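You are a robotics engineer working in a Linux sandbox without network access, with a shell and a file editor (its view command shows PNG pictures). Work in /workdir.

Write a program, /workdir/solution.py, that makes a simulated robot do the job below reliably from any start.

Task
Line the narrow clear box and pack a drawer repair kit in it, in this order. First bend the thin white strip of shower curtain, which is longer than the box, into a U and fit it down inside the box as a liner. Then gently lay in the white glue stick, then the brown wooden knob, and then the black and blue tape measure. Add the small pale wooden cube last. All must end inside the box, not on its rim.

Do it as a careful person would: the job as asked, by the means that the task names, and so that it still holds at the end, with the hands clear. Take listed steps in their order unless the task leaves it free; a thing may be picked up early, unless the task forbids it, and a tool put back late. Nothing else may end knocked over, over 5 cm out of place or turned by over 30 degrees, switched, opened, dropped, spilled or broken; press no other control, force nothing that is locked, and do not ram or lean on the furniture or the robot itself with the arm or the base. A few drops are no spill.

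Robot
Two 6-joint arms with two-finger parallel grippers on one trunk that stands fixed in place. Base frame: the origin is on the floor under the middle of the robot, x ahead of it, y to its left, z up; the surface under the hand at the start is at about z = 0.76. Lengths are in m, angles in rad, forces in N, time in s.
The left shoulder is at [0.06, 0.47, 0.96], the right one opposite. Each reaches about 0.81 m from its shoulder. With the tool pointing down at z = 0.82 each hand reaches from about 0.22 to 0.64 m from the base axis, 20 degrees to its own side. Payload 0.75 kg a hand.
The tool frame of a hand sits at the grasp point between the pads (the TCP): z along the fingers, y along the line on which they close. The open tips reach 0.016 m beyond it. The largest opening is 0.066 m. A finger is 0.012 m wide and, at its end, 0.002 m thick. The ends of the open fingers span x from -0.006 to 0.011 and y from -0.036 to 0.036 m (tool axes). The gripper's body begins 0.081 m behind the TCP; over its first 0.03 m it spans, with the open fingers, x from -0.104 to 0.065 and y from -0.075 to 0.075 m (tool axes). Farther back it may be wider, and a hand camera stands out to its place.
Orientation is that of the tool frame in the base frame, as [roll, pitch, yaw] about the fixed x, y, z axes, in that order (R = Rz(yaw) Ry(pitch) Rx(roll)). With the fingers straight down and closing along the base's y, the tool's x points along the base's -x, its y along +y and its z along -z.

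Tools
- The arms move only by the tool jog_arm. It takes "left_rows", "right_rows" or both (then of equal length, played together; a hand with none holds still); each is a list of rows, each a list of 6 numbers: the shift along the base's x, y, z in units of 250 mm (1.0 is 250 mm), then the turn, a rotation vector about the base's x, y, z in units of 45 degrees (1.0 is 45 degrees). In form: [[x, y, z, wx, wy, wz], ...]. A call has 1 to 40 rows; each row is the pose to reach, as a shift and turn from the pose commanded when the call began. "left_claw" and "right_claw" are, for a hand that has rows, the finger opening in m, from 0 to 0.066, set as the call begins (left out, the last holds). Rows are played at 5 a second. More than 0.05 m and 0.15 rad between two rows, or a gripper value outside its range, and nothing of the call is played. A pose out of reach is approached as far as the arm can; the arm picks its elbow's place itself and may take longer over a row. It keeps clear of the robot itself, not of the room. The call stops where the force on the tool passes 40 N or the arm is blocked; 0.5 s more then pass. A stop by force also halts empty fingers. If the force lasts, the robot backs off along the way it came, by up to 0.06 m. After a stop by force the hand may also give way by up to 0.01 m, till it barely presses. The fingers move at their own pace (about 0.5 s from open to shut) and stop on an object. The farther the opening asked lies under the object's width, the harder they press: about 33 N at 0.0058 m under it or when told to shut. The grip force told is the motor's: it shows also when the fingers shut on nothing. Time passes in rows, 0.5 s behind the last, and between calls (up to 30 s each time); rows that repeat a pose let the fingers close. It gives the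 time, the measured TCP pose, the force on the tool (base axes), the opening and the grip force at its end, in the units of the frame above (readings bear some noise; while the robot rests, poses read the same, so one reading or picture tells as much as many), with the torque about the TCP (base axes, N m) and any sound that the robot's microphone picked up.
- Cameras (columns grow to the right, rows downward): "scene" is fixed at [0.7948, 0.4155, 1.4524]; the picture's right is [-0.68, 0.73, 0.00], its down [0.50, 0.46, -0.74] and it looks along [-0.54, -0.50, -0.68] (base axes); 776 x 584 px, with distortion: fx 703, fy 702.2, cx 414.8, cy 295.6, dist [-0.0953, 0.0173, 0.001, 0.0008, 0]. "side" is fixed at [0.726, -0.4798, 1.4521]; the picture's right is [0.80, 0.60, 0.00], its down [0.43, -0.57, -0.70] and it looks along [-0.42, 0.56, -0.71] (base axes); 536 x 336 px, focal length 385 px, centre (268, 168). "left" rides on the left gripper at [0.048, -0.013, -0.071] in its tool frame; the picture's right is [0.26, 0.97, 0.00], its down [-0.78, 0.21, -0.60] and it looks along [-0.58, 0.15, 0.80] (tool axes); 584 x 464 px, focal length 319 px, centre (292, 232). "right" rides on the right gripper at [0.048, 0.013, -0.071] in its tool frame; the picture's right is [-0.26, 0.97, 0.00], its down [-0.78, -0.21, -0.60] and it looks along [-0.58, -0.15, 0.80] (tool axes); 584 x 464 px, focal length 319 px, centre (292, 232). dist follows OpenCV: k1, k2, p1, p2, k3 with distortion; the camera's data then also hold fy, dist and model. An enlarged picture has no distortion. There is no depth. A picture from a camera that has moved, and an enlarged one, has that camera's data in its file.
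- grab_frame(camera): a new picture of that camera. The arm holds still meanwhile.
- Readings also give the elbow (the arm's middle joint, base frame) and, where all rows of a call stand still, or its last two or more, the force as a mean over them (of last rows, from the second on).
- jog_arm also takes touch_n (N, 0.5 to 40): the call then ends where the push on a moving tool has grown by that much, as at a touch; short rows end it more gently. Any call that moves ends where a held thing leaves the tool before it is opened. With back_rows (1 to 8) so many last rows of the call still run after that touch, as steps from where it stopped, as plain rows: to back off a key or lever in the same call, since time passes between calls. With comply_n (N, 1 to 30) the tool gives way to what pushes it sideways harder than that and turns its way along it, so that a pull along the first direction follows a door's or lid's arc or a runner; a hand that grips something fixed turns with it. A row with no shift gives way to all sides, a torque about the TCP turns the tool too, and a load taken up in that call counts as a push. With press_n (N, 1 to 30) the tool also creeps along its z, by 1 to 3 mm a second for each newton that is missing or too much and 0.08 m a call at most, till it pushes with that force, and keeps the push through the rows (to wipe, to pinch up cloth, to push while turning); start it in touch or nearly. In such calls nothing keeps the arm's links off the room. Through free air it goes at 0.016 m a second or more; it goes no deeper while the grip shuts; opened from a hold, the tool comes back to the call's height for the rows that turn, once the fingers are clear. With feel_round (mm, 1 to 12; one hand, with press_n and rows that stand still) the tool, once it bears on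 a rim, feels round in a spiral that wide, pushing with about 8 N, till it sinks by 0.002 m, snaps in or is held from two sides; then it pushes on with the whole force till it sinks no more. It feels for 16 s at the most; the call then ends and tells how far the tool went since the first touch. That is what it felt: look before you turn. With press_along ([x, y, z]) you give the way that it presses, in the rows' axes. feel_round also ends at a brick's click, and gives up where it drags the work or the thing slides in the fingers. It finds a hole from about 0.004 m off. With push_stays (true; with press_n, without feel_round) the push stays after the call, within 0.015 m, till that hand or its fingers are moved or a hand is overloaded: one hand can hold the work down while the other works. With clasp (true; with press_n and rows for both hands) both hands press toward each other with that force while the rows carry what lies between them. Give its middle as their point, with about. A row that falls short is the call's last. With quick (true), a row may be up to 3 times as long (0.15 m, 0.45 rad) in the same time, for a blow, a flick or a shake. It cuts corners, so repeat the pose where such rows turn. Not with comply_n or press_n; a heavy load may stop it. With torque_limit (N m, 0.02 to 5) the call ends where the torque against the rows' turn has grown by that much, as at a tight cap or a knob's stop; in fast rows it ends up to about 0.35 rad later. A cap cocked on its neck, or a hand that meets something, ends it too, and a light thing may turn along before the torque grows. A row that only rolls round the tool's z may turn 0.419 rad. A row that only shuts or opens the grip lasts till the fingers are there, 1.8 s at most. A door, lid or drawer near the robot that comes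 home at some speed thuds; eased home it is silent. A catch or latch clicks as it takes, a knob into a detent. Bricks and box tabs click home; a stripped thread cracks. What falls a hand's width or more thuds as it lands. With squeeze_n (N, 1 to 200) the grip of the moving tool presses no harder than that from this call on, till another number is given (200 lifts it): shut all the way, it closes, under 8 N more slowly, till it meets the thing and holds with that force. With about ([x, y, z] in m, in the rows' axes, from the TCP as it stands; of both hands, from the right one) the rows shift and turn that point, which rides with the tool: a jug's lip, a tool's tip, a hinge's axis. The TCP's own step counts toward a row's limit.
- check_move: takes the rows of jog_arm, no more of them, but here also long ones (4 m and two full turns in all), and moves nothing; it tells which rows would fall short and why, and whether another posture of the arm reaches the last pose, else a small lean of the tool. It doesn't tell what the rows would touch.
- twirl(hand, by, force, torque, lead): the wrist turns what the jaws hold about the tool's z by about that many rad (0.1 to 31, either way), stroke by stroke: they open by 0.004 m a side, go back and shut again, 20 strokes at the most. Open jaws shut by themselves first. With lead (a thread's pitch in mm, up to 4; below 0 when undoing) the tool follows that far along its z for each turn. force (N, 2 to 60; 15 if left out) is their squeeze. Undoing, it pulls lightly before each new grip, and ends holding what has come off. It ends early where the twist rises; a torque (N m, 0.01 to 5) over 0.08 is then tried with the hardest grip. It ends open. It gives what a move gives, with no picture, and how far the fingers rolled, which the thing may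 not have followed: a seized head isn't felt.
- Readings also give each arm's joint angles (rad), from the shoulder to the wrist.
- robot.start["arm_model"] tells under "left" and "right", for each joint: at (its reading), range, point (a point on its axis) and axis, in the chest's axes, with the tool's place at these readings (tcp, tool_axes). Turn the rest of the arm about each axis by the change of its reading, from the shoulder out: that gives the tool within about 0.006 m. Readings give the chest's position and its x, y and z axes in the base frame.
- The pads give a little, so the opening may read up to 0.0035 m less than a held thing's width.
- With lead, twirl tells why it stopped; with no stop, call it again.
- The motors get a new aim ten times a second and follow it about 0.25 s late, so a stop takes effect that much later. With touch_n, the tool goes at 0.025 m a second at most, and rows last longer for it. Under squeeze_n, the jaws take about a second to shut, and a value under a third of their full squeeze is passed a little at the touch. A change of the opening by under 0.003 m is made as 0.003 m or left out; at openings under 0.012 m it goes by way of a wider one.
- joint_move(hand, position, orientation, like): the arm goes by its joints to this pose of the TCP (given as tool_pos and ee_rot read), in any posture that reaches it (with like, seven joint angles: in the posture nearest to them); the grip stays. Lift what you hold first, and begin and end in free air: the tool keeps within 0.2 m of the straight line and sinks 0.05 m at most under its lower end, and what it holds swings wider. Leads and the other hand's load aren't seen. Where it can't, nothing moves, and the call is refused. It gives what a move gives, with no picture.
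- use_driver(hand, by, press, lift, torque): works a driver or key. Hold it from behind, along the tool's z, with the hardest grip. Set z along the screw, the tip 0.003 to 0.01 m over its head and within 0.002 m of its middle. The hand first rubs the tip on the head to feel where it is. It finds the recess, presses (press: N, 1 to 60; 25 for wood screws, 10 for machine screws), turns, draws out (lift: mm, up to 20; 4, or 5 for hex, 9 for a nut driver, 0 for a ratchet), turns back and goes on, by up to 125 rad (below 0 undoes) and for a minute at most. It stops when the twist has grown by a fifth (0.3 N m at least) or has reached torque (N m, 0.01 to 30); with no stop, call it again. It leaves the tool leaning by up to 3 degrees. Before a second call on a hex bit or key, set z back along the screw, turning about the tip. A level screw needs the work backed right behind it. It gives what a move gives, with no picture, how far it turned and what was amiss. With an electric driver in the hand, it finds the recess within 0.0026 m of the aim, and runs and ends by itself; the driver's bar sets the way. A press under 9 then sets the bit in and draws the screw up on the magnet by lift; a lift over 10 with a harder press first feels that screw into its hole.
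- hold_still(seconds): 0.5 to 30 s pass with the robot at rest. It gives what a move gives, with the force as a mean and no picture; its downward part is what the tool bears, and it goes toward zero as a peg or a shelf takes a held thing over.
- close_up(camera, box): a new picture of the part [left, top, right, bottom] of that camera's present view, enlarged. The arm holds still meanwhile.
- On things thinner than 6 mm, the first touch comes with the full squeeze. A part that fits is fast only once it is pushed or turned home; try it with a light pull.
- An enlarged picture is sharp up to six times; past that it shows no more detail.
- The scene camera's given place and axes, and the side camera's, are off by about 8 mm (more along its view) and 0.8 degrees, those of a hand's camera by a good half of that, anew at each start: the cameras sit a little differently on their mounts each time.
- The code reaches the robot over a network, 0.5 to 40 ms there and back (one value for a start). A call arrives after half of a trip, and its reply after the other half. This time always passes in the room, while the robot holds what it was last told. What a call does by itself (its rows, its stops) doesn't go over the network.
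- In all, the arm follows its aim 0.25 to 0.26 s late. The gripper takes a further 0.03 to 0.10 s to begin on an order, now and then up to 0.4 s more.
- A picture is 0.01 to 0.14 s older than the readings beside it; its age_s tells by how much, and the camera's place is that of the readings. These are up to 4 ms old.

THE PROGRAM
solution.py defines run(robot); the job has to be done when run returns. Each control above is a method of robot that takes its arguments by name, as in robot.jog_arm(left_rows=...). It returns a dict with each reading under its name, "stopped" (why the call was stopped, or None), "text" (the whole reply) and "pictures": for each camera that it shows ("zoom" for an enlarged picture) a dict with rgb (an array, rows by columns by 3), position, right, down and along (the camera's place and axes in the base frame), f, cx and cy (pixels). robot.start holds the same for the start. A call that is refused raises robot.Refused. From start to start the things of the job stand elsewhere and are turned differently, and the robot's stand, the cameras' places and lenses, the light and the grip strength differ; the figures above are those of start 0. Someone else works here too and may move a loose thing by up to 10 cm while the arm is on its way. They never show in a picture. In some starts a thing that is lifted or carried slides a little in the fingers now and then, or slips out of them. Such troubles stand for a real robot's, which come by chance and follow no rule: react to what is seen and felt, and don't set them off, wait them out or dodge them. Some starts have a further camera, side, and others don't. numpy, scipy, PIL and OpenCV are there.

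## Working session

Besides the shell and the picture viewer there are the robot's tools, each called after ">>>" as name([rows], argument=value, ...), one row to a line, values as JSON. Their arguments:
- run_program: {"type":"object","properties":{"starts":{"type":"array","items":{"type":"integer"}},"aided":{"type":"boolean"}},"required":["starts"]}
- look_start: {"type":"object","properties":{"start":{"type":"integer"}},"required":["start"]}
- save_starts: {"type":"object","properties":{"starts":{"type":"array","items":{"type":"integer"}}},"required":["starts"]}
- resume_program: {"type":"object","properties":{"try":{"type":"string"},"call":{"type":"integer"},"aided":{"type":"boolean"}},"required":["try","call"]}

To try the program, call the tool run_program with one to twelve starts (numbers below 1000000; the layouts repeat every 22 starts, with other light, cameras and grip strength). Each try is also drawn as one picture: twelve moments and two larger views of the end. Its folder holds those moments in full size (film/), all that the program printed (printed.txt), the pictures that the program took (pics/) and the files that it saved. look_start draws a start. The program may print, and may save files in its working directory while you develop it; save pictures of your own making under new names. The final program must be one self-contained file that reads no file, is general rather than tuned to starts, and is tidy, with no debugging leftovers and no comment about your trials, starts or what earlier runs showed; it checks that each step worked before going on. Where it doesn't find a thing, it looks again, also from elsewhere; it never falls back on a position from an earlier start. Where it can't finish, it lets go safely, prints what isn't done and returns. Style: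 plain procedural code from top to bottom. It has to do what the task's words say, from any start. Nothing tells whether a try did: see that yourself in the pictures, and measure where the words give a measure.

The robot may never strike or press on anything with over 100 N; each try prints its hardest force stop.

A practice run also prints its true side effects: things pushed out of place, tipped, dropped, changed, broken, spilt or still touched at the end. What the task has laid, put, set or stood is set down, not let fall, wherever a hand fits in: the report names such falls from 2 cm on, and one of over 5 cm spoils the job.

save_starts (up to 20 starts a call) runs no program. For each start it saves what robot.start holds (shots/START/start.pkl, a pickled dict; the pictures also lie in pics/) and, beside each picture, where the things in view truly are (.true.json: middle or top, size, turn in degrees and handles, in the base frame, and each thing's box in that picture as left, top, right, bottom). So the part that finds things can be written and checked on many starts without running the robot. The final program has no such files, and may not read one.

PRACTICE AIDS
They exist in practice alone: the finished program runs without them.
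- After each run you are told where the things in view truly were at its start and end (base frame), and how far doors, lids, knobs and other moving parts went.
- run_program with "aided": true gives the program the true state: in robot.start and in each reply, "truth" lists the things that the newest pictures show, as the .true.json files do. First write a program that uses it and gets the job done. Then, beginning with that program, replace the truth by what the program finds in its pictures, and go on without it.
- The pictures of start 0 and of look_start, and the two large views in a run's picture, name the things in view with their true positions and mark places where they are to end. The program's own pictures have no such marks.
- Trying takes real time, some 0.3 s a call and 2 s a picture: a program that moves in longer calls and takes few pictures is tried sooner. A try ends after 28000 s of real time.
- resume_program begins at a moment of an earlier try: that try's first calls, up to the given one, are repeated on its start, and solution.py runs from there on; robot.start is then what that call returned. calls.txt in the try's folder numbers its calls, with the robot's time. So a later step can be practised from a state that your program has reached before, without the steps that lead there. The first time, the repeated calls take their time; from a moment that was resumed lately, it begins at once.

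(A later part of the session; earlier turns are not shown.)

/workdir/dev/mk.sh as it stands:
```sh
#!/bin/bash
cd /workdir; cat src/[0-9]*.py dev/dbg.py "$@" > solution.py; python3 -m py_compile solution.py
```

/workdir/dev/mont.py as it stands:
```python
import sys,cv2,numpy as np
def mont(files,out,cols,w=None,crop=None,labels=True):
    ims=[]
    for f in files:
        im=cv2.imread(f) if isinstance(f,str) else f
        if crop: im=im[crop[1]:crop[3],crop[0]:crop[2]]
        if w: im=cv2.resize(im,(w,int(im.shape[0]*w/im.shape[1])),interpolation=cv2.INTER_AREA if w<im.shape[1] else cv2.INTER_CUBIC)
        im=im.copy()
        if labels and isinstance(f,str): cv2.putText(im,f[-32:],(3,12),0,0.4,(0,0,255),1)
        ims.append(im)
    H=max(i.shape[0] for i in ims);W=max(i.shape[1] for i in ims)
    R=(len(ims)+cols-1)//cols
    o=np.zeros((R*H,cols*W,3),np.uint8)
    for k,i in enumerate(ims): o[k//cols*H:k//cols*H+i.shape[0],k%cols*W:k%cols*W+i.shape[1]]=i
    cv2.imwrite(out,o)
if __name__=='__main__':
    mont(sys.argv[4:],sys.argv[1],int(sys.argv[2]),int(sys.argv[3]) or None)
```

>>> run_program(starts=[1000,1001,1002,1003,1004,1005,1006,1007,1008,1009,1010,1011])

```text
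start 1000: the program ran to its end; ended at 332 s after 277 calls; force stops 0; side effects: none; picture: runs/059_start1000/film.png
truly, at the start (base frame, m): shower curtain scrap middle [0.37, -0.2, 0.761], its own corners [[0.264, -0.178, 0.76], [0.268, -0.238, 0.76], [0.476, -0.222, 0.76], [0.472, -0.162, 0.76]], 100% lying open; ring box top [0.415, -0.02, 0.764], turned -76.0 degrees; glue stick middle [0.28, 0.0, 0.774], turned 0.0 degrees; old wooden knob middle [0.333, 0.202, 0.773], turned -175.0 degrees; tape measure middle [0.332, 0.273, 0.793], turned 48.0 degrees; wooden block middle [0.274, -0.264, 0.772], turned 139.0 degrees; ring box middle [0.415, -0.02, 0.79], turned -76.0 degrees; trial board middle [0.28, 0.0, 0.764], turned -90.0 degrees; black gem middle [0.532, 0.205, 0.767], turned 67.0 degrees; clear gem middle [0.528, 0.063, 0.767], turned -137.0 degrees; clear gem middle [0.536, 0.088, 0.767], turned 155.0 degrees; gem cluster middle [0.524, -0.178, 0.763], turned -15.0 degrees; orange gem middle [0.53, 0.242, 0.767], turned 91.0 degrees; white dish middle [0.555, 0.075, 0.773], turned -90.0 degrees; clear gem middle [0.557, 0.071, 0.767], turned -133.0 degrees; blue dish middle [0.555, 0.225, 0.773], turned -90.0 degrees
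truly, at the end (base frame, m): shower curtain scrap middle [0.414, -0.023, 0.775], its own corners [[0.413, -0.095, 0.813], [0.455, -0.077, 0.805], [0.426, 0.049, 0.806], [0.373, 0.035, 0.806]], 70% lying open; ring box top [0.415, -0.02, 0.764], turned -76.0 degrees; glue stick middle [0.435, -0.014, 0.77], turned 15.0 degrees; old wooden knob middle [0.422, -0.055, 0.777], turned -99.0 degrees; tape measure middle [0.407, 0.002, 0.798], turned -79.0 degrees; wooden block middle [0.421, -0.054, 0.803], turned -167.0 degrees; ring box middle [0.415, -0.02, 0.79], turned -76.0 degrees; orange gem middle [0.53, 0.242, 0.767], turned 91.0 degrees; gem cluster middle [0.537, -0.337, 0.763], turned 40.0 degrees; black gem middle [0.532, 0.205, 0.767], turned 67.0 degrees; black gem middle [0.552, 0.231, 0.767], turned -136.0 degrees; blue dish middle [0.555, 0.225, 0.773], turned -90.0 degrees; gem cluster middle [0.524, -0.178, 0.763], turned -15.0 degrees; blue gem middle [0.563, 0.252, 0.767], turned -90.0 degrees; orange gem middle [0.559, 0.209, 0.767], turned -83.0 degrees; black gem middle [0.579, 0.223, 0.767], turned 165.0 degrees
The box is lined and packed.

start 1001: the program ran to its end; ended at 356 s after 298 calls; force stops 1, the hardest at 40 N; side effects: none; picture: runs/059_start1001/film.png
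truly, at the start (base frame, m): shower curtain scrap middle [0.37, -0.2, 0.761], its own corners [[0.264, -0.178, 0.76], [0.268, -0.238, 0.76], [0.476, -0.222, 0.76], [0.472, -0.162, 0.76]], 100% lying open; ring box top [0.416, 0.009, 0.764], turned -92.0 degrees; glue stick middle [0.28, 0.0, 0.774], turned 0.0 degrees; old wooden knob middle [0.302, 0.233, 0.773], turned -107.0 degrees; tape measure middle [0.434, 0.258, 0.793], turned 138.0 degrees; wooden block middle [0.299, -0.357, 0.772], turned -76.0 degrees; ring box middle [0.416, 0.009, 0.79], turned -92.0 degrees; trial board middle [0.28, 0.0, 0.764], turned -90.0 degrees; gem cluster middle [0.524, -0.178, 0.763], turned -15.0 degrees; gem cluster middle [0.552, -0.116, 0.763], turned -70.0 degrees; clear gem middle [0.528, 0.063, 0.767], turned -137.0 degrees; clear gem middle [0.549, 0.047, 0.767], turned -8.0 degrees; clear gem middle [0.536, 0.088, 0.767], turned 155.0 degrees; white dish middle [0.555, 0.075, 0.773], turned -90.0 degrees; clear gem middle [0.557, 0.071, 0.767], turned -133.0 degrees; clear gem middle [0.564, 0.093, 0.767], turned -67.0 degrees
truly, at the end (base frame, m): shower curtain scrap middle [0.413, 0.007, 0.776], its own corners [[0.393, -0.061, 0.815], [0.435, -0.059, 0.808], [0.443, 0.074, 0.805], [0.388, 0.075, 0.805]], 71% lying open; ring box top [0.415, 0.011, 0.764], turned -91.0 degrees; glue stick middle [0.435, 0.013, 0.77], turned -3.0 degrees; old wooden knob middle [0.411, -0.024, 0.777], turned -101.0 degrees; tape measure middle [0.412, 0.033, 0.798], turned 87.0 degrees; wooden block middle [0.412, -0.022, 0.803], turned -121.0 degrees; ring box middle [0.415, 0.011, 0.79], turned -91.0 degrees; orange gem middle [0.53, 0.242, 0.767], turned 91.0 degrees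; black gem middle [0.532, 0.205, 0.767], turned 67.0 degrees; gem cluster middle [0.524, -0.178, 0.763], turned -15.0 degrees; gem cluster middle [0.537, -0.337, 0.763], turned 40.0 degrees; black gem middle [0.552, 0.231, 0.767], turned -136.0 degrees; blue dish middle [0.555, 0.225, 0.773], turned -90.0 degrees; blue gem middle [0.563, 0.252, 0.767], turned -90.0 degrees; orange gem middle [0.559, 0.209, 0.767], turned -83.0 degrees; green dish middle [0.555, 0.375, 0.773], turned -90.0 degrees
The box is lined and packed.

start 1002: the program ran to its end; ended at 358 s after 300 calls; force stops 0; side effects: none; picture: runs/059_start1002/film.png
truly, at the start (base frame, m): shower curtain scrap middle [0.42, -0.15, 0.761], its own corners [[0.314, -0.128, 0.76], [0.318, -0.188, 0.76], [0.526, -0.172, 0.76], [0.522, -0.112, 0.76]], 100% lying open; ring box top [0.463, 0.02, 0.764], turned 100.0 degrees; glue stick middle [0.33, 0.05, 0.774], turned 0.0 degrees; old wooden knob middle [0.331, 0.224, 0.773], turned -45.0 degrees; tape measure middle [0.412, 0.243, 0.793], turned 69.0 degrees; wooden block middle [0.45, -0.229, 0.772], turned 47.0 degrees; ring box middle [0.463, 0.02, 0.79], turned 100.0 degrees; trial board middle [0.33, 0.05, 0.764], turned -90.0 degrees; clear gem middle [0.578, 0.113, 0.767], turned -137.0 degrees; clear gem middle [0.586, 0.138, 0.767], turned 154.0 degrees; clear gem middle [0.599, 0.097, 0.767], turned -8.0 degrees; white dish middle [0.605, 0.125, 0.773], turned -90.0 degrees; clear gem middle [0.607, 0.121, 0.767], turned -133.0 degrees; black gem middle [0.582, 0.255, 0.767], turned 67.0 degrees; clear gem middle [0.614, 0.143, 0.767], turned -67.0 degrees; orange gem middle [0.58, 0.292, 0.767], turned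 91.0 degrees
truly, at the end (base frame, m): shower curtain scrap middle [0.464, 0.021, 0.776], its own corners [[0.456, -0.053, 0.803], [0.497, -0.041, 0.81], [0.48, 0.087, 0.812], [0.425, 0.079, 0.814]], 70% lying open; ring box top [0.463, 0.02, 0.764], turned 100.0 degrees; glue stick middle [0.482, 0.026, 0.77], turned 12.0 degrees; old wooden knob middle [0.468, -0.017, 0.778], turned 40.0 degrees; tape measure middle [0.456, 0.04, 0.798], turned 101.0 degrees; wooden block middle [0.469, -0.016, 0.803], turned 56.0 degrees; ring box middle [0.463, 0.02, 0.79], turned 100.0 degrees; orange gem middle [0.58, 0.292, 0.767], turned 91.0 degrees; black gem middle [0.582, 0.255, 0.767], turned 67.0 degrees; gem cluster middle [0.587, -0.287, 0.763], turned 40.0 degrees; black gem middle [0.602, 0.281, 0.767], turned -136.0 degrees; blue dish middle [0.605, 0.275, 0.773], turned -90.0 degrees; orange gem middle [0.609, 0.259, 0.767], turned -83.0 degrees; blue gem middle [0.613, 0.302, 0.767], turned -90.0 degrees; gem cluster middle [0.574, -0.128, 0.763], turned -15.0 degrees; black gem middle [0.629, 0.273, 0.767], turned 165.0 degrees
truly, parts that move: glue gun switch slides from 0 (shut) to 10 (open) mm: 0 at the start, 0 to 0 on the way, 0 at the end
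The box is lined and packed.

start 1003: the program ran to its end; ended at 347 s after 300 calls; force stops 0; side effects: none; picture: runs/059_start1003/film.png
truly, at the start (base frame, m): shower curtain scrap middle [0.37, -0.2, 0.761], its own corners [[0.264, -0.178, 0.76], [0.268, -0.238, 0.76], [0.476, -0.222, 0.76], [0.472, -0.162, 0.76]], 100% lying open; ring box top [0.4, 0.0, 0.764], turned -90.0 degrees; glue stick middle [0.28, 0.0, 0.774], turned 0.0 degrees; old wooden knob middle [0.367, 0.214, 0.773], turned 37.0 degrees; tape measure middle [0.384, 0.288, 0.793], turned 168.0 degrees; wooden block middle [0.454, -0.413, 0.772], turned -78.0 degrees; ring box middle [0.4, 0.0, 0.79], turned -90.0 degrees; black gem middle [0.532, 0.205, 0.767], turned 67.0 degrees; orange gem middle [0.53, 0.242, 0.767], turned 91.0 degrees; blue dish middle [0.555, 0.225, 0.773], turned -90.0 degrees; black gem middle [0.552, 0.231, 0.767], turned -136.0 degrees; orange gem middle [0.559, 0.209, 0.767], turned -83.0 degrees; clear gem middle [0.536, 0.088, 0.767], turned 155.0 degrees; clear gem middle [0.528, 0.063, 0.767], turned -137.0 degrees; blue gem middle [0.563, 0.252, 0.767], turned -90.0 degrees; black gem middle [0.579, 0.223, 0.767], turned 165.0 degrees
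truly, at the end (base frame, m): shower curtain scrap middle [0.399, 0.007, 0.776], its own corners [[0.38, -0.07, 0.799], [0.419, -0.065, 0.764], [0.429, 0.065, 0.824], [0.373, 0.067, 0.824]], 71% lying open; ring box top [0.4, 0.0, 0.764], turned -90.0 degrees; glue stick middle [0.42, 0.0, 0.77], turned -1.0 degrees; old wooden knob middle [0.396, -0.04, 0.777], turned 72.0 degrees; tape measure middle [0.399, 0.017, 0.798], turned 89.0 degrees; wooden block middle [0.395, -0.039, 0.803], turned -1.0 degrees; ring box middle [0.4, 0.0, 0.79], turned -90.0 degrees; orange gem middle [0.53, 0.242, 0.767], turned 91.0 degrees; gem cluster middle [0.524, -0.178, 0.763], turned -15.0 degrees; black gem middle [0.532, 0.205, 0.767], turned 67.0 degrees; gem cluster middle [0.537, -0.337, 0.763], turned 40.0 degrees; black gem middle [0.552, 0.231, 0.767], turned -136.0 degrees; blue dish middle [0.555, 0.225, 0.773], turned -90.0 degrees; blue gem middle [0.563, 0.252, 0.767], turned -90.0 degrees; orange gem middle [0.559, 0.209, 0.767], turned -83.0 degrees; green dish middle [0.555, 0.375, 0.773], turned -90.0 degrees
The box is lined and packed.

start 1004: the program ran to its end; ended at 376 s after 320 calls; force stops 0; side effects: none; picture: runs/059_start1004/film.png
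truly, at the start (base frame, m): shower curtain scrap middle [0.37, -0.15, 0.761], its own corners [[0.264, -0.128, 0.76], [0.268, -0.188, 0.76], [0.476, -0.172, 0.76], [0.472, -0.112, 0.76]], 100% lying open; ring box top [0.414, 0.043, 0.764], turned -78.0 degrees; glue stick middle [0.28, 0.05, 0.774], turned 0.0 degrees; old wooden knob middle [0.367, 0.25, 0.773], turned 97.0 degrees; tape measure middle [0.36, 0.33, 0.793], turned 142.0 degrees; wooden block middle [0.392, -0.39, 0.772], turned 124.0 degrees; ring box middle [0.414, 0.043, 0.79], turned -78.0 degrees; black gem middle [0.532, 0.255, 0.767], turned 67.0 degrees; orange gem middle [0.53, 0.292, 0.767], turned 91.0 degrees; blue dish middle [0.555, 0.275, 0.773], turned -90.0 degrees; black gem middle [0.552, 0.281, 0.767], turned -136.0 degrees; orange gem middle [0.559, 0.259, 0.767], turned -83.0 degrees; blue gem middle [0.563, 0.302, 0.767], turned -90.0 degrees; black gem middle [0.579, 0.273, 0.767], turned 165.0 degrees; trial board middle [0.28, 0.05, 0.764], turned -90.0 degrees; clear gem middle [0.536, 0.138, 0.767], turned 154.0 degrees
truly, at the end (base frame, m): shower curtain scrap middle [0.416, 0.029, 0.778], its own corners [[0.412, -0.035, 0.829], [0.447, -0.021, 0.794], [0.429, 0.107, 0.791], [0.377, 0.101, 0.788]], 71% lying open; ring box top [0.413, 0.043, 0.764], turned -78.0 degrees; glue stick middle [0.393, 0.039, 0.77], turned -169.0 degrees; old wooden knob middle [0.427, 0.004, 0.778], turned 85.0 degrees; tape measure middle [0.411, 0.062, 0.798], turned 101.0 degrees; wooden block middle [0.432, 0.008, 0.803], turned -167.0 degrees; ring box middle [0.413, 0.043, 0.79], turned -78.0 degrees; gem cluster middle [0.537, -0.287, 0.763], turned 40.0 degrees; orange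 gem middle [0.53, 0.292, 0.767], turned 91.0 degrees; black gem middle [0.532, 0.255, 0.767], turned 67.0 degrees; gem cluster middle [0.524, -0.128, 0.763], turned -15.0 degrees; black gem middle [0.552, 0.281, 0.767], turned -136.0 degrees; blue dish middle [0.555, 0.275, 0.773], turned -90.0 degrees; blue gem middle [0.563, 0.302, 0.767], turned -90.0 degrees; orange gem middle [0.559, 0.259, 0.767], turned -83.0 degrees; gem cluster middle [0.562, -0.346, 0.763], turned -82.0 degrees
truly, parts that move: glue gun switch slides from 0 (shut) to 10 (open) mm: 0 at the start, 0 to 0 on the way, 0 at the end; glue gun trigger slides from 0 (shut) to 14 (open) mm: -0 at the start, -0 to -0 on the way, -0 at the end
The box is lined and packed.

start 1005: the program ran to its end; ended at 388 s after 329 calls; force stops 0; side effects: none; picture: runs/059_start1005/film.png
truly, at the start (base frame, m): shower curtain scrap middle [0.37, -0.2, 0.761], its own corners [[0.264, -0.178, 0.76], [0.268, -0.238, 0.76], [0.476, -0.222, 0.76], [0.472, -0.162, 0.76]], 100% lying open; ring box top [0.424, -0.034, 0.764], turned -97.0 degrees; glue stick middle [0.28, 0.0, 0.774], turned 0.0 degrees; old wooden knob middle [0.285, 0.213, 0.773], turned -43.0 degrees; tape measure middle [0.445, 0.315, 0.793], turned -54.0 degrees; wooden block middle [0.314, -0.359, 0.772], turned 77.0 degrees; ring box middle [0.424, -0.034, 0.79], turned -97.0 degrees; gem cluster middle [0.524, -0.178, 0.763], turned -15.0 degrees; trial board middle [0.28, 0.0, 0.764], turned -90.0 degrees; gem cluster middle [0.552, -0.116, 0.763], turned -70.0 degrees; clear gem middle [0.528, 0.063, 0.767], turned -137.0 degrees; gem cluster middle [0.537, -0.337, 0.763], turned 40.0 degrees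; clear gem middle [0.536, 0.088, 0.767], turned 154.0 degrees; clear gem middle [0.549, 0.047, 0.767], turned -8.0 degrees; white dish middle [0.555, 0.075, 0.773], turned -90.0 degrees; clear gem middle [0.557, 0.071, 0.767], turned -133.0 degrees
truly, at the end (base frame, m): shower curtain scrap middle [0.424, -0.038, 0.776], its own corners [[0.395, -0.104, 0.815], [0.441, -0.102, 0.816], [0.459, 0.024, 0.805], [0.405, 0.034, 0.805]], 70% lying open; ring box top [0.423, -0.034, 0.764], turned -96.0 degrees; glue stick middle [0.444, -0.033, 0.77], turned -7.0 degrees; old wooden knob middle [0.411, -0.072, 0.778], turned -65.0 degrees; tape measure middle [0.424, -0.015, 0.798], turned -96.0 degrees; wooden block middle [0.409, -0.068, 0.803], turned 172.0 degrees; ring box middle [0.423, -0.034, 0.79], turned -96.0 degrees; orange gem middle [0.53, 0.242, 0.767], turned 91.0 degrees; black gem middle [0.532, 0.205, 0.767], turned 67.0 degrees; gem cluster middle [0.537, -0.337, 0.763], turned 40.0 degrees; black gem middle [0.552, 0.231, 0.767], turned -136.0 degrees; blue dish middle [0.555, 0.225, 0.773], turned -90.0 degrees; orange gem middle [0.559, 0.209, 0.767], turned -83.0 degrees; blue gem middle [0.563, 0.252, 0.767], turned -90.0 degrees; gem cluster middle [0.524, -0.178, 0.763], turned -15.0 degrees; black gem middle [0.579, 0.223, 0.767], turned 165.0 degrees
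The box is lined and packed.

start 1006: the program ran to its end; ended at 348 s after 298 calls; force stops 0; side effects: none; picture: runs/059_start1006/film.png
truly, at the start (base frame, m): shower curtain scrap middle [0.42, -0.15, 0.761], its own corners [[0.314, -0.128, 0.76], [0.318, -0.188, 0.76], [0.526, -0.172, 0.76], [0.522, -0.112, 0.76]], 100% lying open; ring box top [0.464, 0.084, 0.764], turned 84.0 degrees; glue stick middle [0.33, 0.05, 0.774], turned 0.0 degrees; old wooden knob middle [0.356, 0.228, 0.773], turned 144.0 degrees; tape measure middle [0.467, 0.341, 0.793], turned 160.0 degrees; wooden block middle [0.325, -0.266, 0.772], turned 86.0 degrees; ring box middle [0.464, 0.084, 0.79], turned 84.0 degrees; trial board middle [0.33, 0.05, 0.764], turned -90.0 degrees; gem cluster middle [0.574, -0.128, 0.763], turned -15.0 degrees; gem cluster middle [0.602, -0.066, 0.763], turned -70.0 degrees; clear gem middle [0.578, 0.113, 0.767], turned -137.0 degrees; black gem middle [0.582, 0.255, 0.767], turned 67.0 degrees; orange gem middle [0.58, 0.292, 0.767], turned 91.0 degrees; clear gem middle [0.599, 0.097, 0.767], turned -8.0 degrees; gem cluster middle [0.587, -0.287, 0.763], turned 40.0 degrees; clear gem middle [0.586, 0.138, 0.767], turned 155.0 degrees
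truly, at the end (base frame, m): shower curtain scrap middle [0.463, 0.073, 0.777], its own corners [[0.43, 0.018, 0.822], [0.477, 0.01, 0.821], [0.499, 0.141, 0.796], [0.447, 0.15, 0.794]], 70% lying open; ring box top [0.464, 0.084, 0.764], turned 83.0 degrees; glue stick middle [0.484, 0.082, 0.77], turned -7.0 degrees; old wooden knob middle [0.455, 0.044, 0.778], turned 172.0 degrees; tape measure middle [0.465, 0.104, 0.798], turned 83.0 degrees; wooden block middle [0.454, 0.044, 0.803], turned 83.0 degrees; ring box middle [0.464, 0.084, 0.79], turned 83.0 degrees; gem cluster middle [0.587, -0.287, 0.763], turned 40.0 degrees; orange gem middle [0.58, 0.292, 0.767], turned 91.0 degrees; black gem middle [0.582, 0.255, 0.767], turned 67.0 degrees; gem cluster middle [0.574, -0.128, 0.763], turned -15.0 degrees; black gem middle [0.602, 0.281, 0.767], turned -136.0 degrees; blue dish middle [0.605, 0.275, 0.773], turned -90.0 degrees; green dish middle [0.605, 0.425, 0.773], turned -90.0 degrees; blue gem middle [0.613, 0.302, 0.767], turned -90.0 degrees; orange gem middle [0.609, 0.259, 0.767], turned -83.0 degrees
truly, parts that move: glue gun switch slides from 0 (shut) to 10 (open) mm: 0 at the start, 0 to 0 on the way, 0 at the end
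The box is lined and packed.

start 1007: the program ran to its end; ended at 377 s after 315 calls; force stops 0; side effects: none; picture: runs/059_start1007/film.png
truly, at the start (base frame, m): shower curtain scrap middle [0.37, -0.2, 0.761], its own corners [[0.264, -0.178, 0.76], [0.268, -0.238, 0.76], [0.476, -0.222, 0.76], [0.472, -0.162, 0.76]], 100% lying open; ring box top [0.4, 0.0, 0.764], turned -90.0 degrees; glue stick middle [0.28, 0.0, 0.774], turned 0.0 degrees; old wooden knob middle [0.421, 0.265, 0.773], turned -40.0 degrees; tape measure middle [0.395, 0.163, 0.793], turned 1.0 degrees; wooden block middle [0.285, -0.27, 0.772], turned 115.0 degrees; ring box middle [0.4, 0.0, 0.79], turned -90.0 degrees; trial board middle [0.28, 0.0, 0.764], turned -90.0 degrees; gem cluster middle [0.524, -0.178, 0.763], turned -15.0 degrees; gem cluster middle [0.552, -0.116, 0.763], turned -70.0 degrees; clear gem middle [0.528, 0.063, 0.767], turned -137.0 degrees; clear gem middle [0.549, 0.047, 0.767], turned -8.0 degrees; clear gem middle [0.536, 0.088, 0.767], turned 154.0 degrees; white dish middle [0.555, 0.075, 0.773], turned -90.0 degrees; clear gem middle [0.557, 0.071, 0.767], turned -133.0 degrees; clear gem middle [0.564, 0.093, 0.767], turned -67.0 degrees
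truly, at the end (base frame, m): shower curtain scrap middle [0.403, -0.002, 0.775], its own corners [[0.381, -0.072, 0.809], [0.427, -0.065, 0.81], [0.429, 0.063, 0.806], [0.374, 0.064, 0.805]], 70% lying open; ring box top [0.401, 0.0, 0.764], turned -91.0 degrees; glue stick middle [0.379, 0.004, 0.77], turned 2.0 degrees; old wooden knob middle [0.406, -0.035, 0.778], turned -73.0 degrees; tape measure middle [0.406, 0.023, 0.798], turned -90.0 degrees; wooden block middle [0.407, -0.039, 0.803], turned 2.0 degrees; ring box middle [0.401, 0.0, 0.79], turned -91.0 degrees; orange gem middle [0.53, 0.242, 0.767], turned 91.0 degrees; black gem middle [0.532, 0.205, 0.767], turned 67.0 degrees; black gem middle [0.552, 0.231, 0.767], turned -136.0 degrees; blue dish middle [0.555, 0.225, 0.773], turned -90.0 degrees; blue gem middle [0.563, 0.252, 0.767], turned -90.0 degrees; orange gem middle [0.559, 0.209, 0.767], turned -83.0 degrees; gem cluster middle [0.524, -0.178, 0.763], turned -15.0 degrees; gem cluster middle [0.537, -0.337, 0.763], turned 40.0 degrees; green dish middle [0.555, 0.375, 0.773], turned -90.0 degrees
Packing the cube: the cube is not where it was
The box is lined and packed.

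start 1008: the program ran to its end; ended at 397 s after 341 calls; force stops 0; side effects: none; picture: runs/059_start1008/film.png
truly, at the start (base frame, m): shower curtain scrap middle [0.37, -0.15, 0.761], its own corners [[0.264, -0.128, 0.76], [0.268, -0.188, 0.76], [0.476, -0.172, 0.76], [0.472, -0.112, 0.76]], 100% lying open; ring box top [0.403, 0.059, 0.764], turned -87.0 degrees; glue stick middle [0.28, 0.05, 0.774], turned 0.0 degrees; old wooden knob middle [0.274, 0.209, 0.773], turned 106.0 degrees; tape measure middle [0.395, 0.269, 0.793], turned 14.0 degrees; wooden block middle [0.383, -0.279, 0.772], turned -165.0 degrees; ring box middle [0.403, 0.059, 0.79], turned -87.0 degrees; trial board middle [0.28, 0.05, 0.764], turned -90.0 degrees; gem cluster middle [0.524, -0.128, 0.763], turned -15.0 degrees; gem cluster middle [0.552, -0.066, 0.763], turned -70.0 degrees; black gem middle [0.532, 0.255, 0.767], turned 67.0 degrees; orange gem middle [0.53, 0.292, 0.767], turned 91.0 degrees; blue dish middle [0.555, 0.275, 0.773], turned -90.0 degrees; black gem middle [0.552, 0.281, 0.767], turned -136.0 degrees; orange gem middle [0.559, 0.259, 0.767], turned -83.0 degrees; clear gem middle [0.536, 0.138, 0.767], turned 154.0 degrees
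truly, at the end (base frame, m): shower curtain scrap middle [0.401, 0.071, 0.776], its own corners [[0.38, -0.005, 0.793], [0.426, -0.007, 0.793], [0.428, 0.124, 0.823], [0.372, 0.127, 0.825]], 69% lying open; ring box top [0.401, 0.059, 0.764], turned -86.0 degrees; glue stick middle [0.38, 0.061, 0.77], turned -172.0 degrees; old wooden knob middle [0.409, 0.026, 0.777], turned 131.0 degrees; tape measure middle [0.403, 0.084, 0.798], turned -86.0 degrees; wooden block middle [0.408, 0.025, 0.803], turned 139.0 degrees; ring box middle [0.401, 0.059, 0.79], turned -86.0 degrees; orange gem middle [0.53, 0.292, 0.767], turned 91.0 degrees; black gem middle [0.532, 0.255, 0.767], turned 67.0 degrees; black gem middle [0.552, 0.281, 0.767], turned -136.0 degrees; blue dish middle [0.555, 0.275, 0.773], turned -90.0 degrees; blue gem middle [0.563, 0.302, 0.767], turned -90.0 degrees; orange gem middle [0.559, 0.259, 0.767], turned -83.0 degrees; gem cluster middle [0.537, -0.287, 0.763], turned 40.0 degrees; green dish middle [0.555, 0.425, 0.773], turned -90.0 degrees; black gem middle [0.579, 0.273, 0.767], turned 165.0 degrees
truly, parts that move: glue gun switch slides from 0 (shut) to 10 (open) mm: 0 at the start, 0 to 0 on the way, 0 at the end
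Packing the cube: the cube is not where it was
The box is lined and packed.

start 1009: the program ran to its end; ended at 337 s after 284 calls; force stops 0; side effects: none; picture: runs/059_start1009/film.png
truly, at the start (base frame, m): shower curtain scrap middle [0.37, -0.2, 0.761], its own corners [[0.264, -0.178, 0.76], [0.268, -0.238, 0.76], [0.476, -0.222, 0.76], [0.472, -0.162, 0.76]], 100% lying open; ring box top [0.4, 0.0, 0.764], turned -90.0 degrees; glue stick middle [0.28, 0.0, 0.774], turned 0.0 degrees; old wooden knob middle [0.277, 0.273, 0.773], turned -178.0 degrees; tape measure middle [0.39, 0.215, 0.793], turned 145.0 degrees; wooden block middle [0.305, -0.344, 0.772], turned -66.0 degrees; ring box middle [0.4, 0.0, 0.79], turned -90.0 degrees; trial board middle [0.28, 0.0, 0.764], turned -90.0 degrees; gem cluster middle [0.524, -0.178, 0.763], turned -15.0 degrees; clear gem middle [0.528, 0.063, 0.767], turned -137.0 degrees; gem cluster middle [0.552, -0.116, 0.763], turned -70.0 degrees; clear gem middle [0.536, 0.088, 0.767], turned 154.0 degrees; black gem middle [0.532, 0.205, 0.767], turned 67.0 degrees; white dish middle [0.555, 0.075, 0.773], turned -90.0 degrees; orange gem middle [0.53, 0.242, 0.767], turned 91.0 degrees; clear gem middle [0.549, 0.047, 0.767], turned -8.0 degrees
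truly, at the end (base frame, m): shower curtain scrap middle [0.399, 0.0, 0.774], its own corners [[0.384, -0.073, 0.806], [0.426, -0.058, 0.802], [0.423, 0.067, 0.807], [0.369, 0.06, 0.808]], 68% lying open; ring box top [0.4, 0.0, 0.764], turned -90.0 degrees; glue stick middle [0.383, 0.003, 0.77], turned 180.0 degrees; old wooden knob middle [0.406, -0.039, 0.778], turned 149.0 degrees; tape measure middle [0.405, 0.019, 0.798], turned 90.0 degrees; wooden block middle [0.406, -0.038, 0.803], turned 0.0 degrees; ring box middle [0.4, 0.0, 0.79], turned -90.0 degrees; orange gem middle [0.53, 0.242, 0.767], turned 91.0 degrees; black gem middle [0.532, 0.205, 0.767], turned 67.0 degrees; gem cluster middle [0.537, -0.337, 0.763], turned 40.0 degrees; black gem middle [0.552, 0.231, 0.767], turned -136.0 degrees; gem cluster middle [0.524, -0.178, 0.763], turned -15.0 degrees; blue dish middle [0.555, 0.225, 0.773], turned -90.0 degrees; blue gem middle [0.563, 0.252, 0.767], turned -90.0 degrees; orange gem middle [0.559, 0.209, 0.767], turned -83.0 degrees; green dish middle [0.555, 0.375, 0.773], turned -90.0 degrees
The box is lined and packed.

start 1010: the program ran to its end; ended at 389 s after 323 calls; force stops 0; side effects: none; picture: runs/059_start1010/film.png
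truly, at the start (base frame, m): shower curtain scrap middle [0.42, -0.15, 0.761], its own corners [[0.314, -0.128, 0.76], [0.318, -0.188, 0.76], [0.526, -0.172, 0.76], [0.522, -0.112, 0.76]], 100% lying open; ring box top [0.45, 0.05, 0.764], turned -90.0 degrees; glue stick middle [0.33, 0.05, 0.774], turned 0.0 degrees; old wooden knob middle [0.487, 0.22, 0.773], turned 54.0 degrees; tape measure middle [0.43, 0.337, 0.793], turned -75.0 degrees; wooden block middle [0.352, -0.364, 0.772], turned -122.0 degrees; ring box middle [0.45, 0.05, 0.79], turned -90.0 degrees; trial board middle [0.33, 0.05, 0.764], turned -90.0 degrees; gem cluster middle [0.574, -0.128, 0.763], turned -15.0 degrees; black gem middle [0.582, 0.255, 0.767], turned 67.0 degrees; orange gem middle [0.58, 0.292, 0.767], turned 91.0 degrees; gem cluster middle [0.602, -0.066, 0.763], turned -70.0 degrees; clear gem middle [0.586, 0.138, 0.767], turned 154.0 degrees; gem cluster middle [0.587, -0.287, 0.763], turned 40.0 degrees; black gem middle [0.602, 0.281, 0.767], turned -136.0 degrees; blue dish middle [0.605, 0.275, 0.773], turned -90.0 degrees
truly, at the end (base frame, m): shower curtain scrap middle [0.452, 0.046, 0.775], its own corners [[0.431, -0.021, 0.811], [0.468, -0.02, 0.78], [0.48, 0.112, 0.806], [0.425, 0.115, 0.804]], 70% lying open; ring box top [0.451, 0.05, 0.764], turned -90.0 degrees; glue stick middle [0.43, 0.053, 0.77], turned -179.0 degrees; old wooden knob middle [0.458, 0.009, 0.778], turned 73.0 degrees; tape measure middle [0.455, 0.068, 0.798], turned -90.0 degrees; wooden block middle [0.458, 0.01, 0.803], turned -29.0 degrees; ring box middle [0.451, 0.05, 0.79], turned -90.0 degrees; orange gem middle [0.58, 0.292, 0.767], turned 91.0 degrees; gem cluster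 middle [0.587, -0.287, 0.763], turned 40.0 degrees; black gem middle [0.582, 0.255, 0.767], turned 67.0 degrees; black gem middle [0.602, 0.281, 0.767], turned -136.0 degrees; blue dish middle [0.605, 0.275, 0.773], turned -90.0 degrees; gem cluster middle [0.574, -0.128, 0.763], turned -15.0 degrees; blue gem middle [0.613, 0.302, 0.767], turned -90.0 degrees; orange gem middle [0.609, 0.259, 0.767], turned -83.0 degrees; green dish middle [0.605, 0.425, 0.773], turned -90.0 degrees
truly, parts that move: glue gun switch slides from 0 (shut) to 10 (open) mm: 0 at the start, 0 to 0 on the way, 0 at the end
Packing the stick: the stick is not where it was
The box is lined and packed.

start 1011: the program ran to its end; ended at 373 s after 315 calls; force stops 0; side effects: none; picture: runs/059_start1011/film.png
truly, at the start (base frame, m): shower curtain scrap middle [0.37, -0.2, 0.761], its own corners [[0.264, -0.178, 0.76], [0.268, -0.238, 0.76], [0.476, -0.222, 0.76], [0.472, -0.162, 0.76]], 100% lying open; ring box top [0.424, -0.019, 0.764], turned 97.0 degrees; glue stick middle [0.28, 0.0, 0.774], turned 0.0 degrees; old wooden knob middle [0.459, 0.112, 0.773], turned -105.0 degrees; tape measure middle [0.445, 0.201, 0.793], turned -79.0 degrees; wooden block middle [0.444, -0.358, 0.772], turned 120.0 degrees; ring box middle [0.424, -0.019, 0.79], turned 97.0 degrees; gem cluster middle [0.524, -0.178, 0.763], turned -15.0 degrees; trial board middle [0.28, 0.0, 0.764], turned -90.0 degrees; gem cluster middle [0.552, -0.116, 0.763], turned -70.0 degrees; gem cluster middle [0.537, -0.337, 0.763], turned 40.0 degrees; gem cluster middle [0.562, -0.396, 0.763], turned -82.0 degrees; clear gem middle [0.528, 0.063, 0.767], turned -137.0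 degrees; clear gem middle [0.536, 0.088, 0.767], turned 154.0 degrees; black gem middle [0.532, 0.205, 0.767], turned 67.0 degrees; white dish middle [0.555, 0.075, 0.773], turned -90.0 degrees
truly, at the end (base frame, m): shower curtain scrap middle [0.42, -0.017, 0.776], its own corners [[0.411, -0.09, 0.804], [0.448, -0.086, 0.774], [0.441, 0.049, 0.814], [0.386, 0.04, 0.816]], 70% lying open; ring box top [0.423, -0.019, 0.764], turned 98.0 degrees; glue stick middle [0.445, -0.015, 0.77], turned 7.0 degrees; old wooden knob middle [0.427, -0.058, 0.778], turned -68.0 degrees; tape measure middle [0.416, 0.001, 0.798], turned -81.0 degrees; wooden block middle [0.43, -0.054, 0.803], turned 174.0 degrees; ring box middle [0.423, -0.019, 0.79], turned 98.0 degrees; orange gem middle [0.53, 0.242, 0.767], turned 91.0 degrees; black gem middle [0.532, 0.205, 0.767], turned 67.0 degrees; gem cluster middle [0.537, -0.337, 0.763], turned 40.0 degrees; black gem middle [0.552, 0.231, 0.767], turned -136.0 degrees; blue dish middle [0.555, 0.225, 0.773], turned -90.0 degrees; blue gem middle [0.563, 0.252, 0.767], turned -90.0 degrees; orange gem middle [0.559, 0.209, 0.767], turned -83.0 degrees; gem cluster middle [0.524, -0.178, 0.763], turned -15.0 degrees; black gem middle [0.579, 0.223, 0.767], turned 165.0 degrees
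The box is lined and packed.
```

```bash
cd /workdir && grep -n -i -B2 -A2 "stop\|force" runs/059_start1001/calls.txt | cut -c1-220 | head -20; ls runs/059_start1003/film | tr '\n' ' '; ls runs/059_start1003/pics | tail -6; sed -n '1,3p' runs/059_start1001/calls.txt | cut -c1-200
```

```text
00_0s.png 01_16s.png 02_38s.png 03_55s.png 04_96s.png 05_120s.png 06_142s.png 07_179s.png 08_212s.png 09_248s.png 10_307s.png 11_347s.png 308_right.json
308_right.png
333_right.json
333_right.png
335_left.json
335_left.png
1 2.4 s jog_arm
2 3.5 s jog_arm
3 4.5 s hold_still
```

```bash
cd /workdir && awk '{print NF}' runs/059_start1001/calls.txt | sort | uniq -c; awk 'NF>4' runs/059_start1001/calls.txt | head; ls runs/059_start1001; grep -h "^STOP" runs/0[45]*/log.txt | grep -i force | cut -c1-200 | head; cat > dev/t51.py <<'EOF'
import sys,glob,json,cv2,numpy as np
from mont import mont
ims=[]
for s in sys.argv[2:]:
    d='/workdir/runs/%s_start%s'%(sys.argv[1],s)
    P=sorted(glob.glob(d+'/pics/*.png'))
    for f in P[-2:]:
        im=cv2.imread(f); cv2.putText(im,s,(5,25),0,0.8,(0,0,255),2); ims.append(im)
mont(ims,'/tmp/m.png',4,390)
EOF
cd dev && python3 t51.py 059 1003 1004 1008 1011
```

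```text
    298 4
calls.txt
film
film.png
pics
printed.txt
solution.py
STOP call 265 stopped in row 1 (right hand): the force on the tool passed its limit at 40 N (the readings are from after the stop); the commanded pose is now the measured one | right joints allow a tu
STOP call 311 stopped in row 1 (right hand): the force on the tool passed its limit at 40 N (the readings are from after the stop); the commanded pose is now the measured one | right joints allow a tu
STOP call 377 stopped in row 1 (right hand): the force on the tool passed its limit at 40 N (the readings are from after the stop); the commanded pose is now the measured one | right joints allow a tu
STOP call 423 stopped (right hand): the force on the tool passed its limit at 40 N (the readings are from after the stop); the commanded pose is now the measured one | stops so far: 4, the hardest at 
```

View /tmp/m.png

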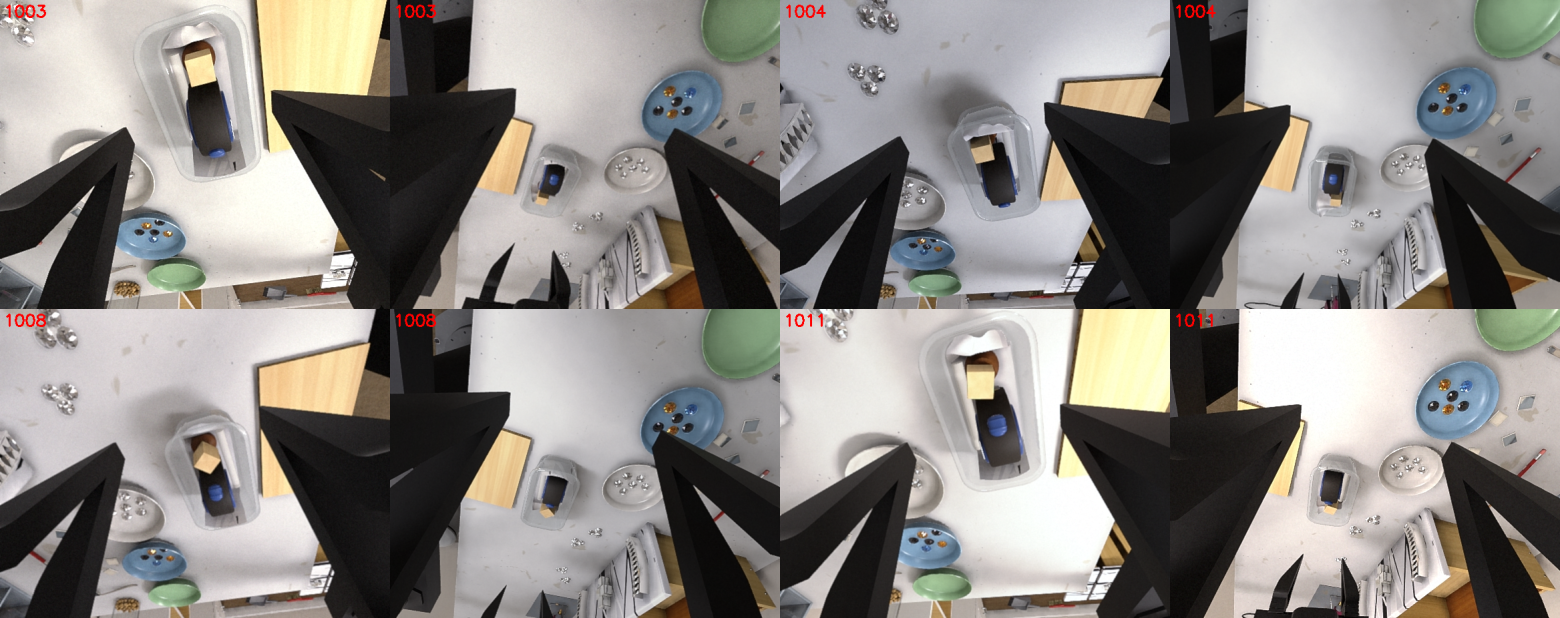

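```bash
cd /workdir && cp solution.py dev/final_v7.py && dev/mk.sh
```

```text
(no output)
```

>>> run_program(starts=[1001], aided=true)

```text
start 1001: the program ran to its end; ended at 362 s after 314 calls; force stops 0; side effects: none; picture: runs/060_start1001/film.png
truly, at the start (base frame, m): shower curtain scrap middle [0.37, -0.2, 0.761], its own corners [[0.264, -0.178, 0.76], [0.268, -0.238, 0.76], [0.476, -0.222, 0.76], [0.472, -0.162, 0.76]], 100% lying open; ring box top [0.416, 0.009, 0.764], turned -92.0 degrees; glue stick middle [0.28, 0.0, 0.774], turned 0.0 degrees; old wooden knob middle [0.302, 0.233, 0.773], turned -107.0 degrees; tape measure middle [0.434, 0.258, 0.793], turned 138.0 degrees; wooden block middle [0.299, -0.357, 0.772], turned -76.0 degrees; ring box middle [0.416, 0.009, 0.79], turned -92.0 degrees; trial board middle [0.28, 0.0, 0.764], turned -90.0 degrees; gem cluster middle [0.524, -0.178, 0.763], turned -15.0 degrees; gem cluster middle [0.552, -0.116, 0.763], turned -70.0 degrees; clear gem middle [0.528, 0.063, 0.767], turned -137.0 degrees; clear gem middle [0.549, 0.047, 0.767], turned -8.0 degrees; clear gem middle [0.536, 0.088, 0.767], turned 155.0 degrees; white dish middle [0.555, 0.075, 0.773], turned -90.0 degrees; clear gem middle [0.557, 0.071, 0.767], turned -133.0 degrees; clear gem middle [0.564, 0.093, 0.767], turned -67.0 degrees
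truly, at the end (base frame, m): shower curtain scrap middle [0.414, 0.007, 0.775], its own corners [[0.391, -0.06, 0.81], [0.437, -0.057, 0.8], [0.447, 0.068, 0.806], [0.392, 0.077, 0.81]], 70% lying open; ring box top [0.415, 0.009, 0.764], turned -91.0 degrees; glue stick middle [0.439, 0.009, 0.77], turned -179.0 degrees; old wooden knob middle [0.415, -0.034, 0.778], turned -129.0 degrees; tape measure middle [0.411, 0.026, 0.798], turned 87.0 degrees; wooden block middle [0.415, -0.033, 0.803], turned -107.0 degrees; ring box middle [0.415, 0.009, 0.79], turned -91.0 degrees; orange gem middle [0.53, 0.242, 0.767], turned 91.0 degrees; black gem middle [0.532, 0.205, 0.767], turned 67.0 degrees; black gem middle [0.552, 0.231, 0.767], turned -136.0 degrees; blue dish middle [0.555, 0.225, 0.773], turned -90.0 degrees; blue gem middle [0.563, 0.252, 0.767], turned -90.0 degrees; gem cluster middle [0.524, -0.178, 0.763], turned -15.0 degrees; orange gem middle [0.559, 0.209, 0.767], turned -83.0 degrees; gem cluster middle [0.537, -0.337, 0.763], turned 40.0 degrees; green dish middle [0.555, 0.375, 0.773], turned -90.0 degrees
```

```bash
cd /workdir && cp dev/final_v7.py solution.py && grep -B4 -A3 "^STOP" runs/060_start1001/log.txt | cut -c1-210; cmp solution.py runs/059_start1001/solution.py && echo same
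```

```text
same
```

```bash
cd /workdir; cmp solution.py dev/final_v7.py && echo same; wc -l solution.py; python3 -m py_compile solution.py && echo ok; grep -n "truth\|open(\|imwrite\|pickle\|np.save\|np.load" solution.py | head
```

```text
same
1489 solution.py
ok
```

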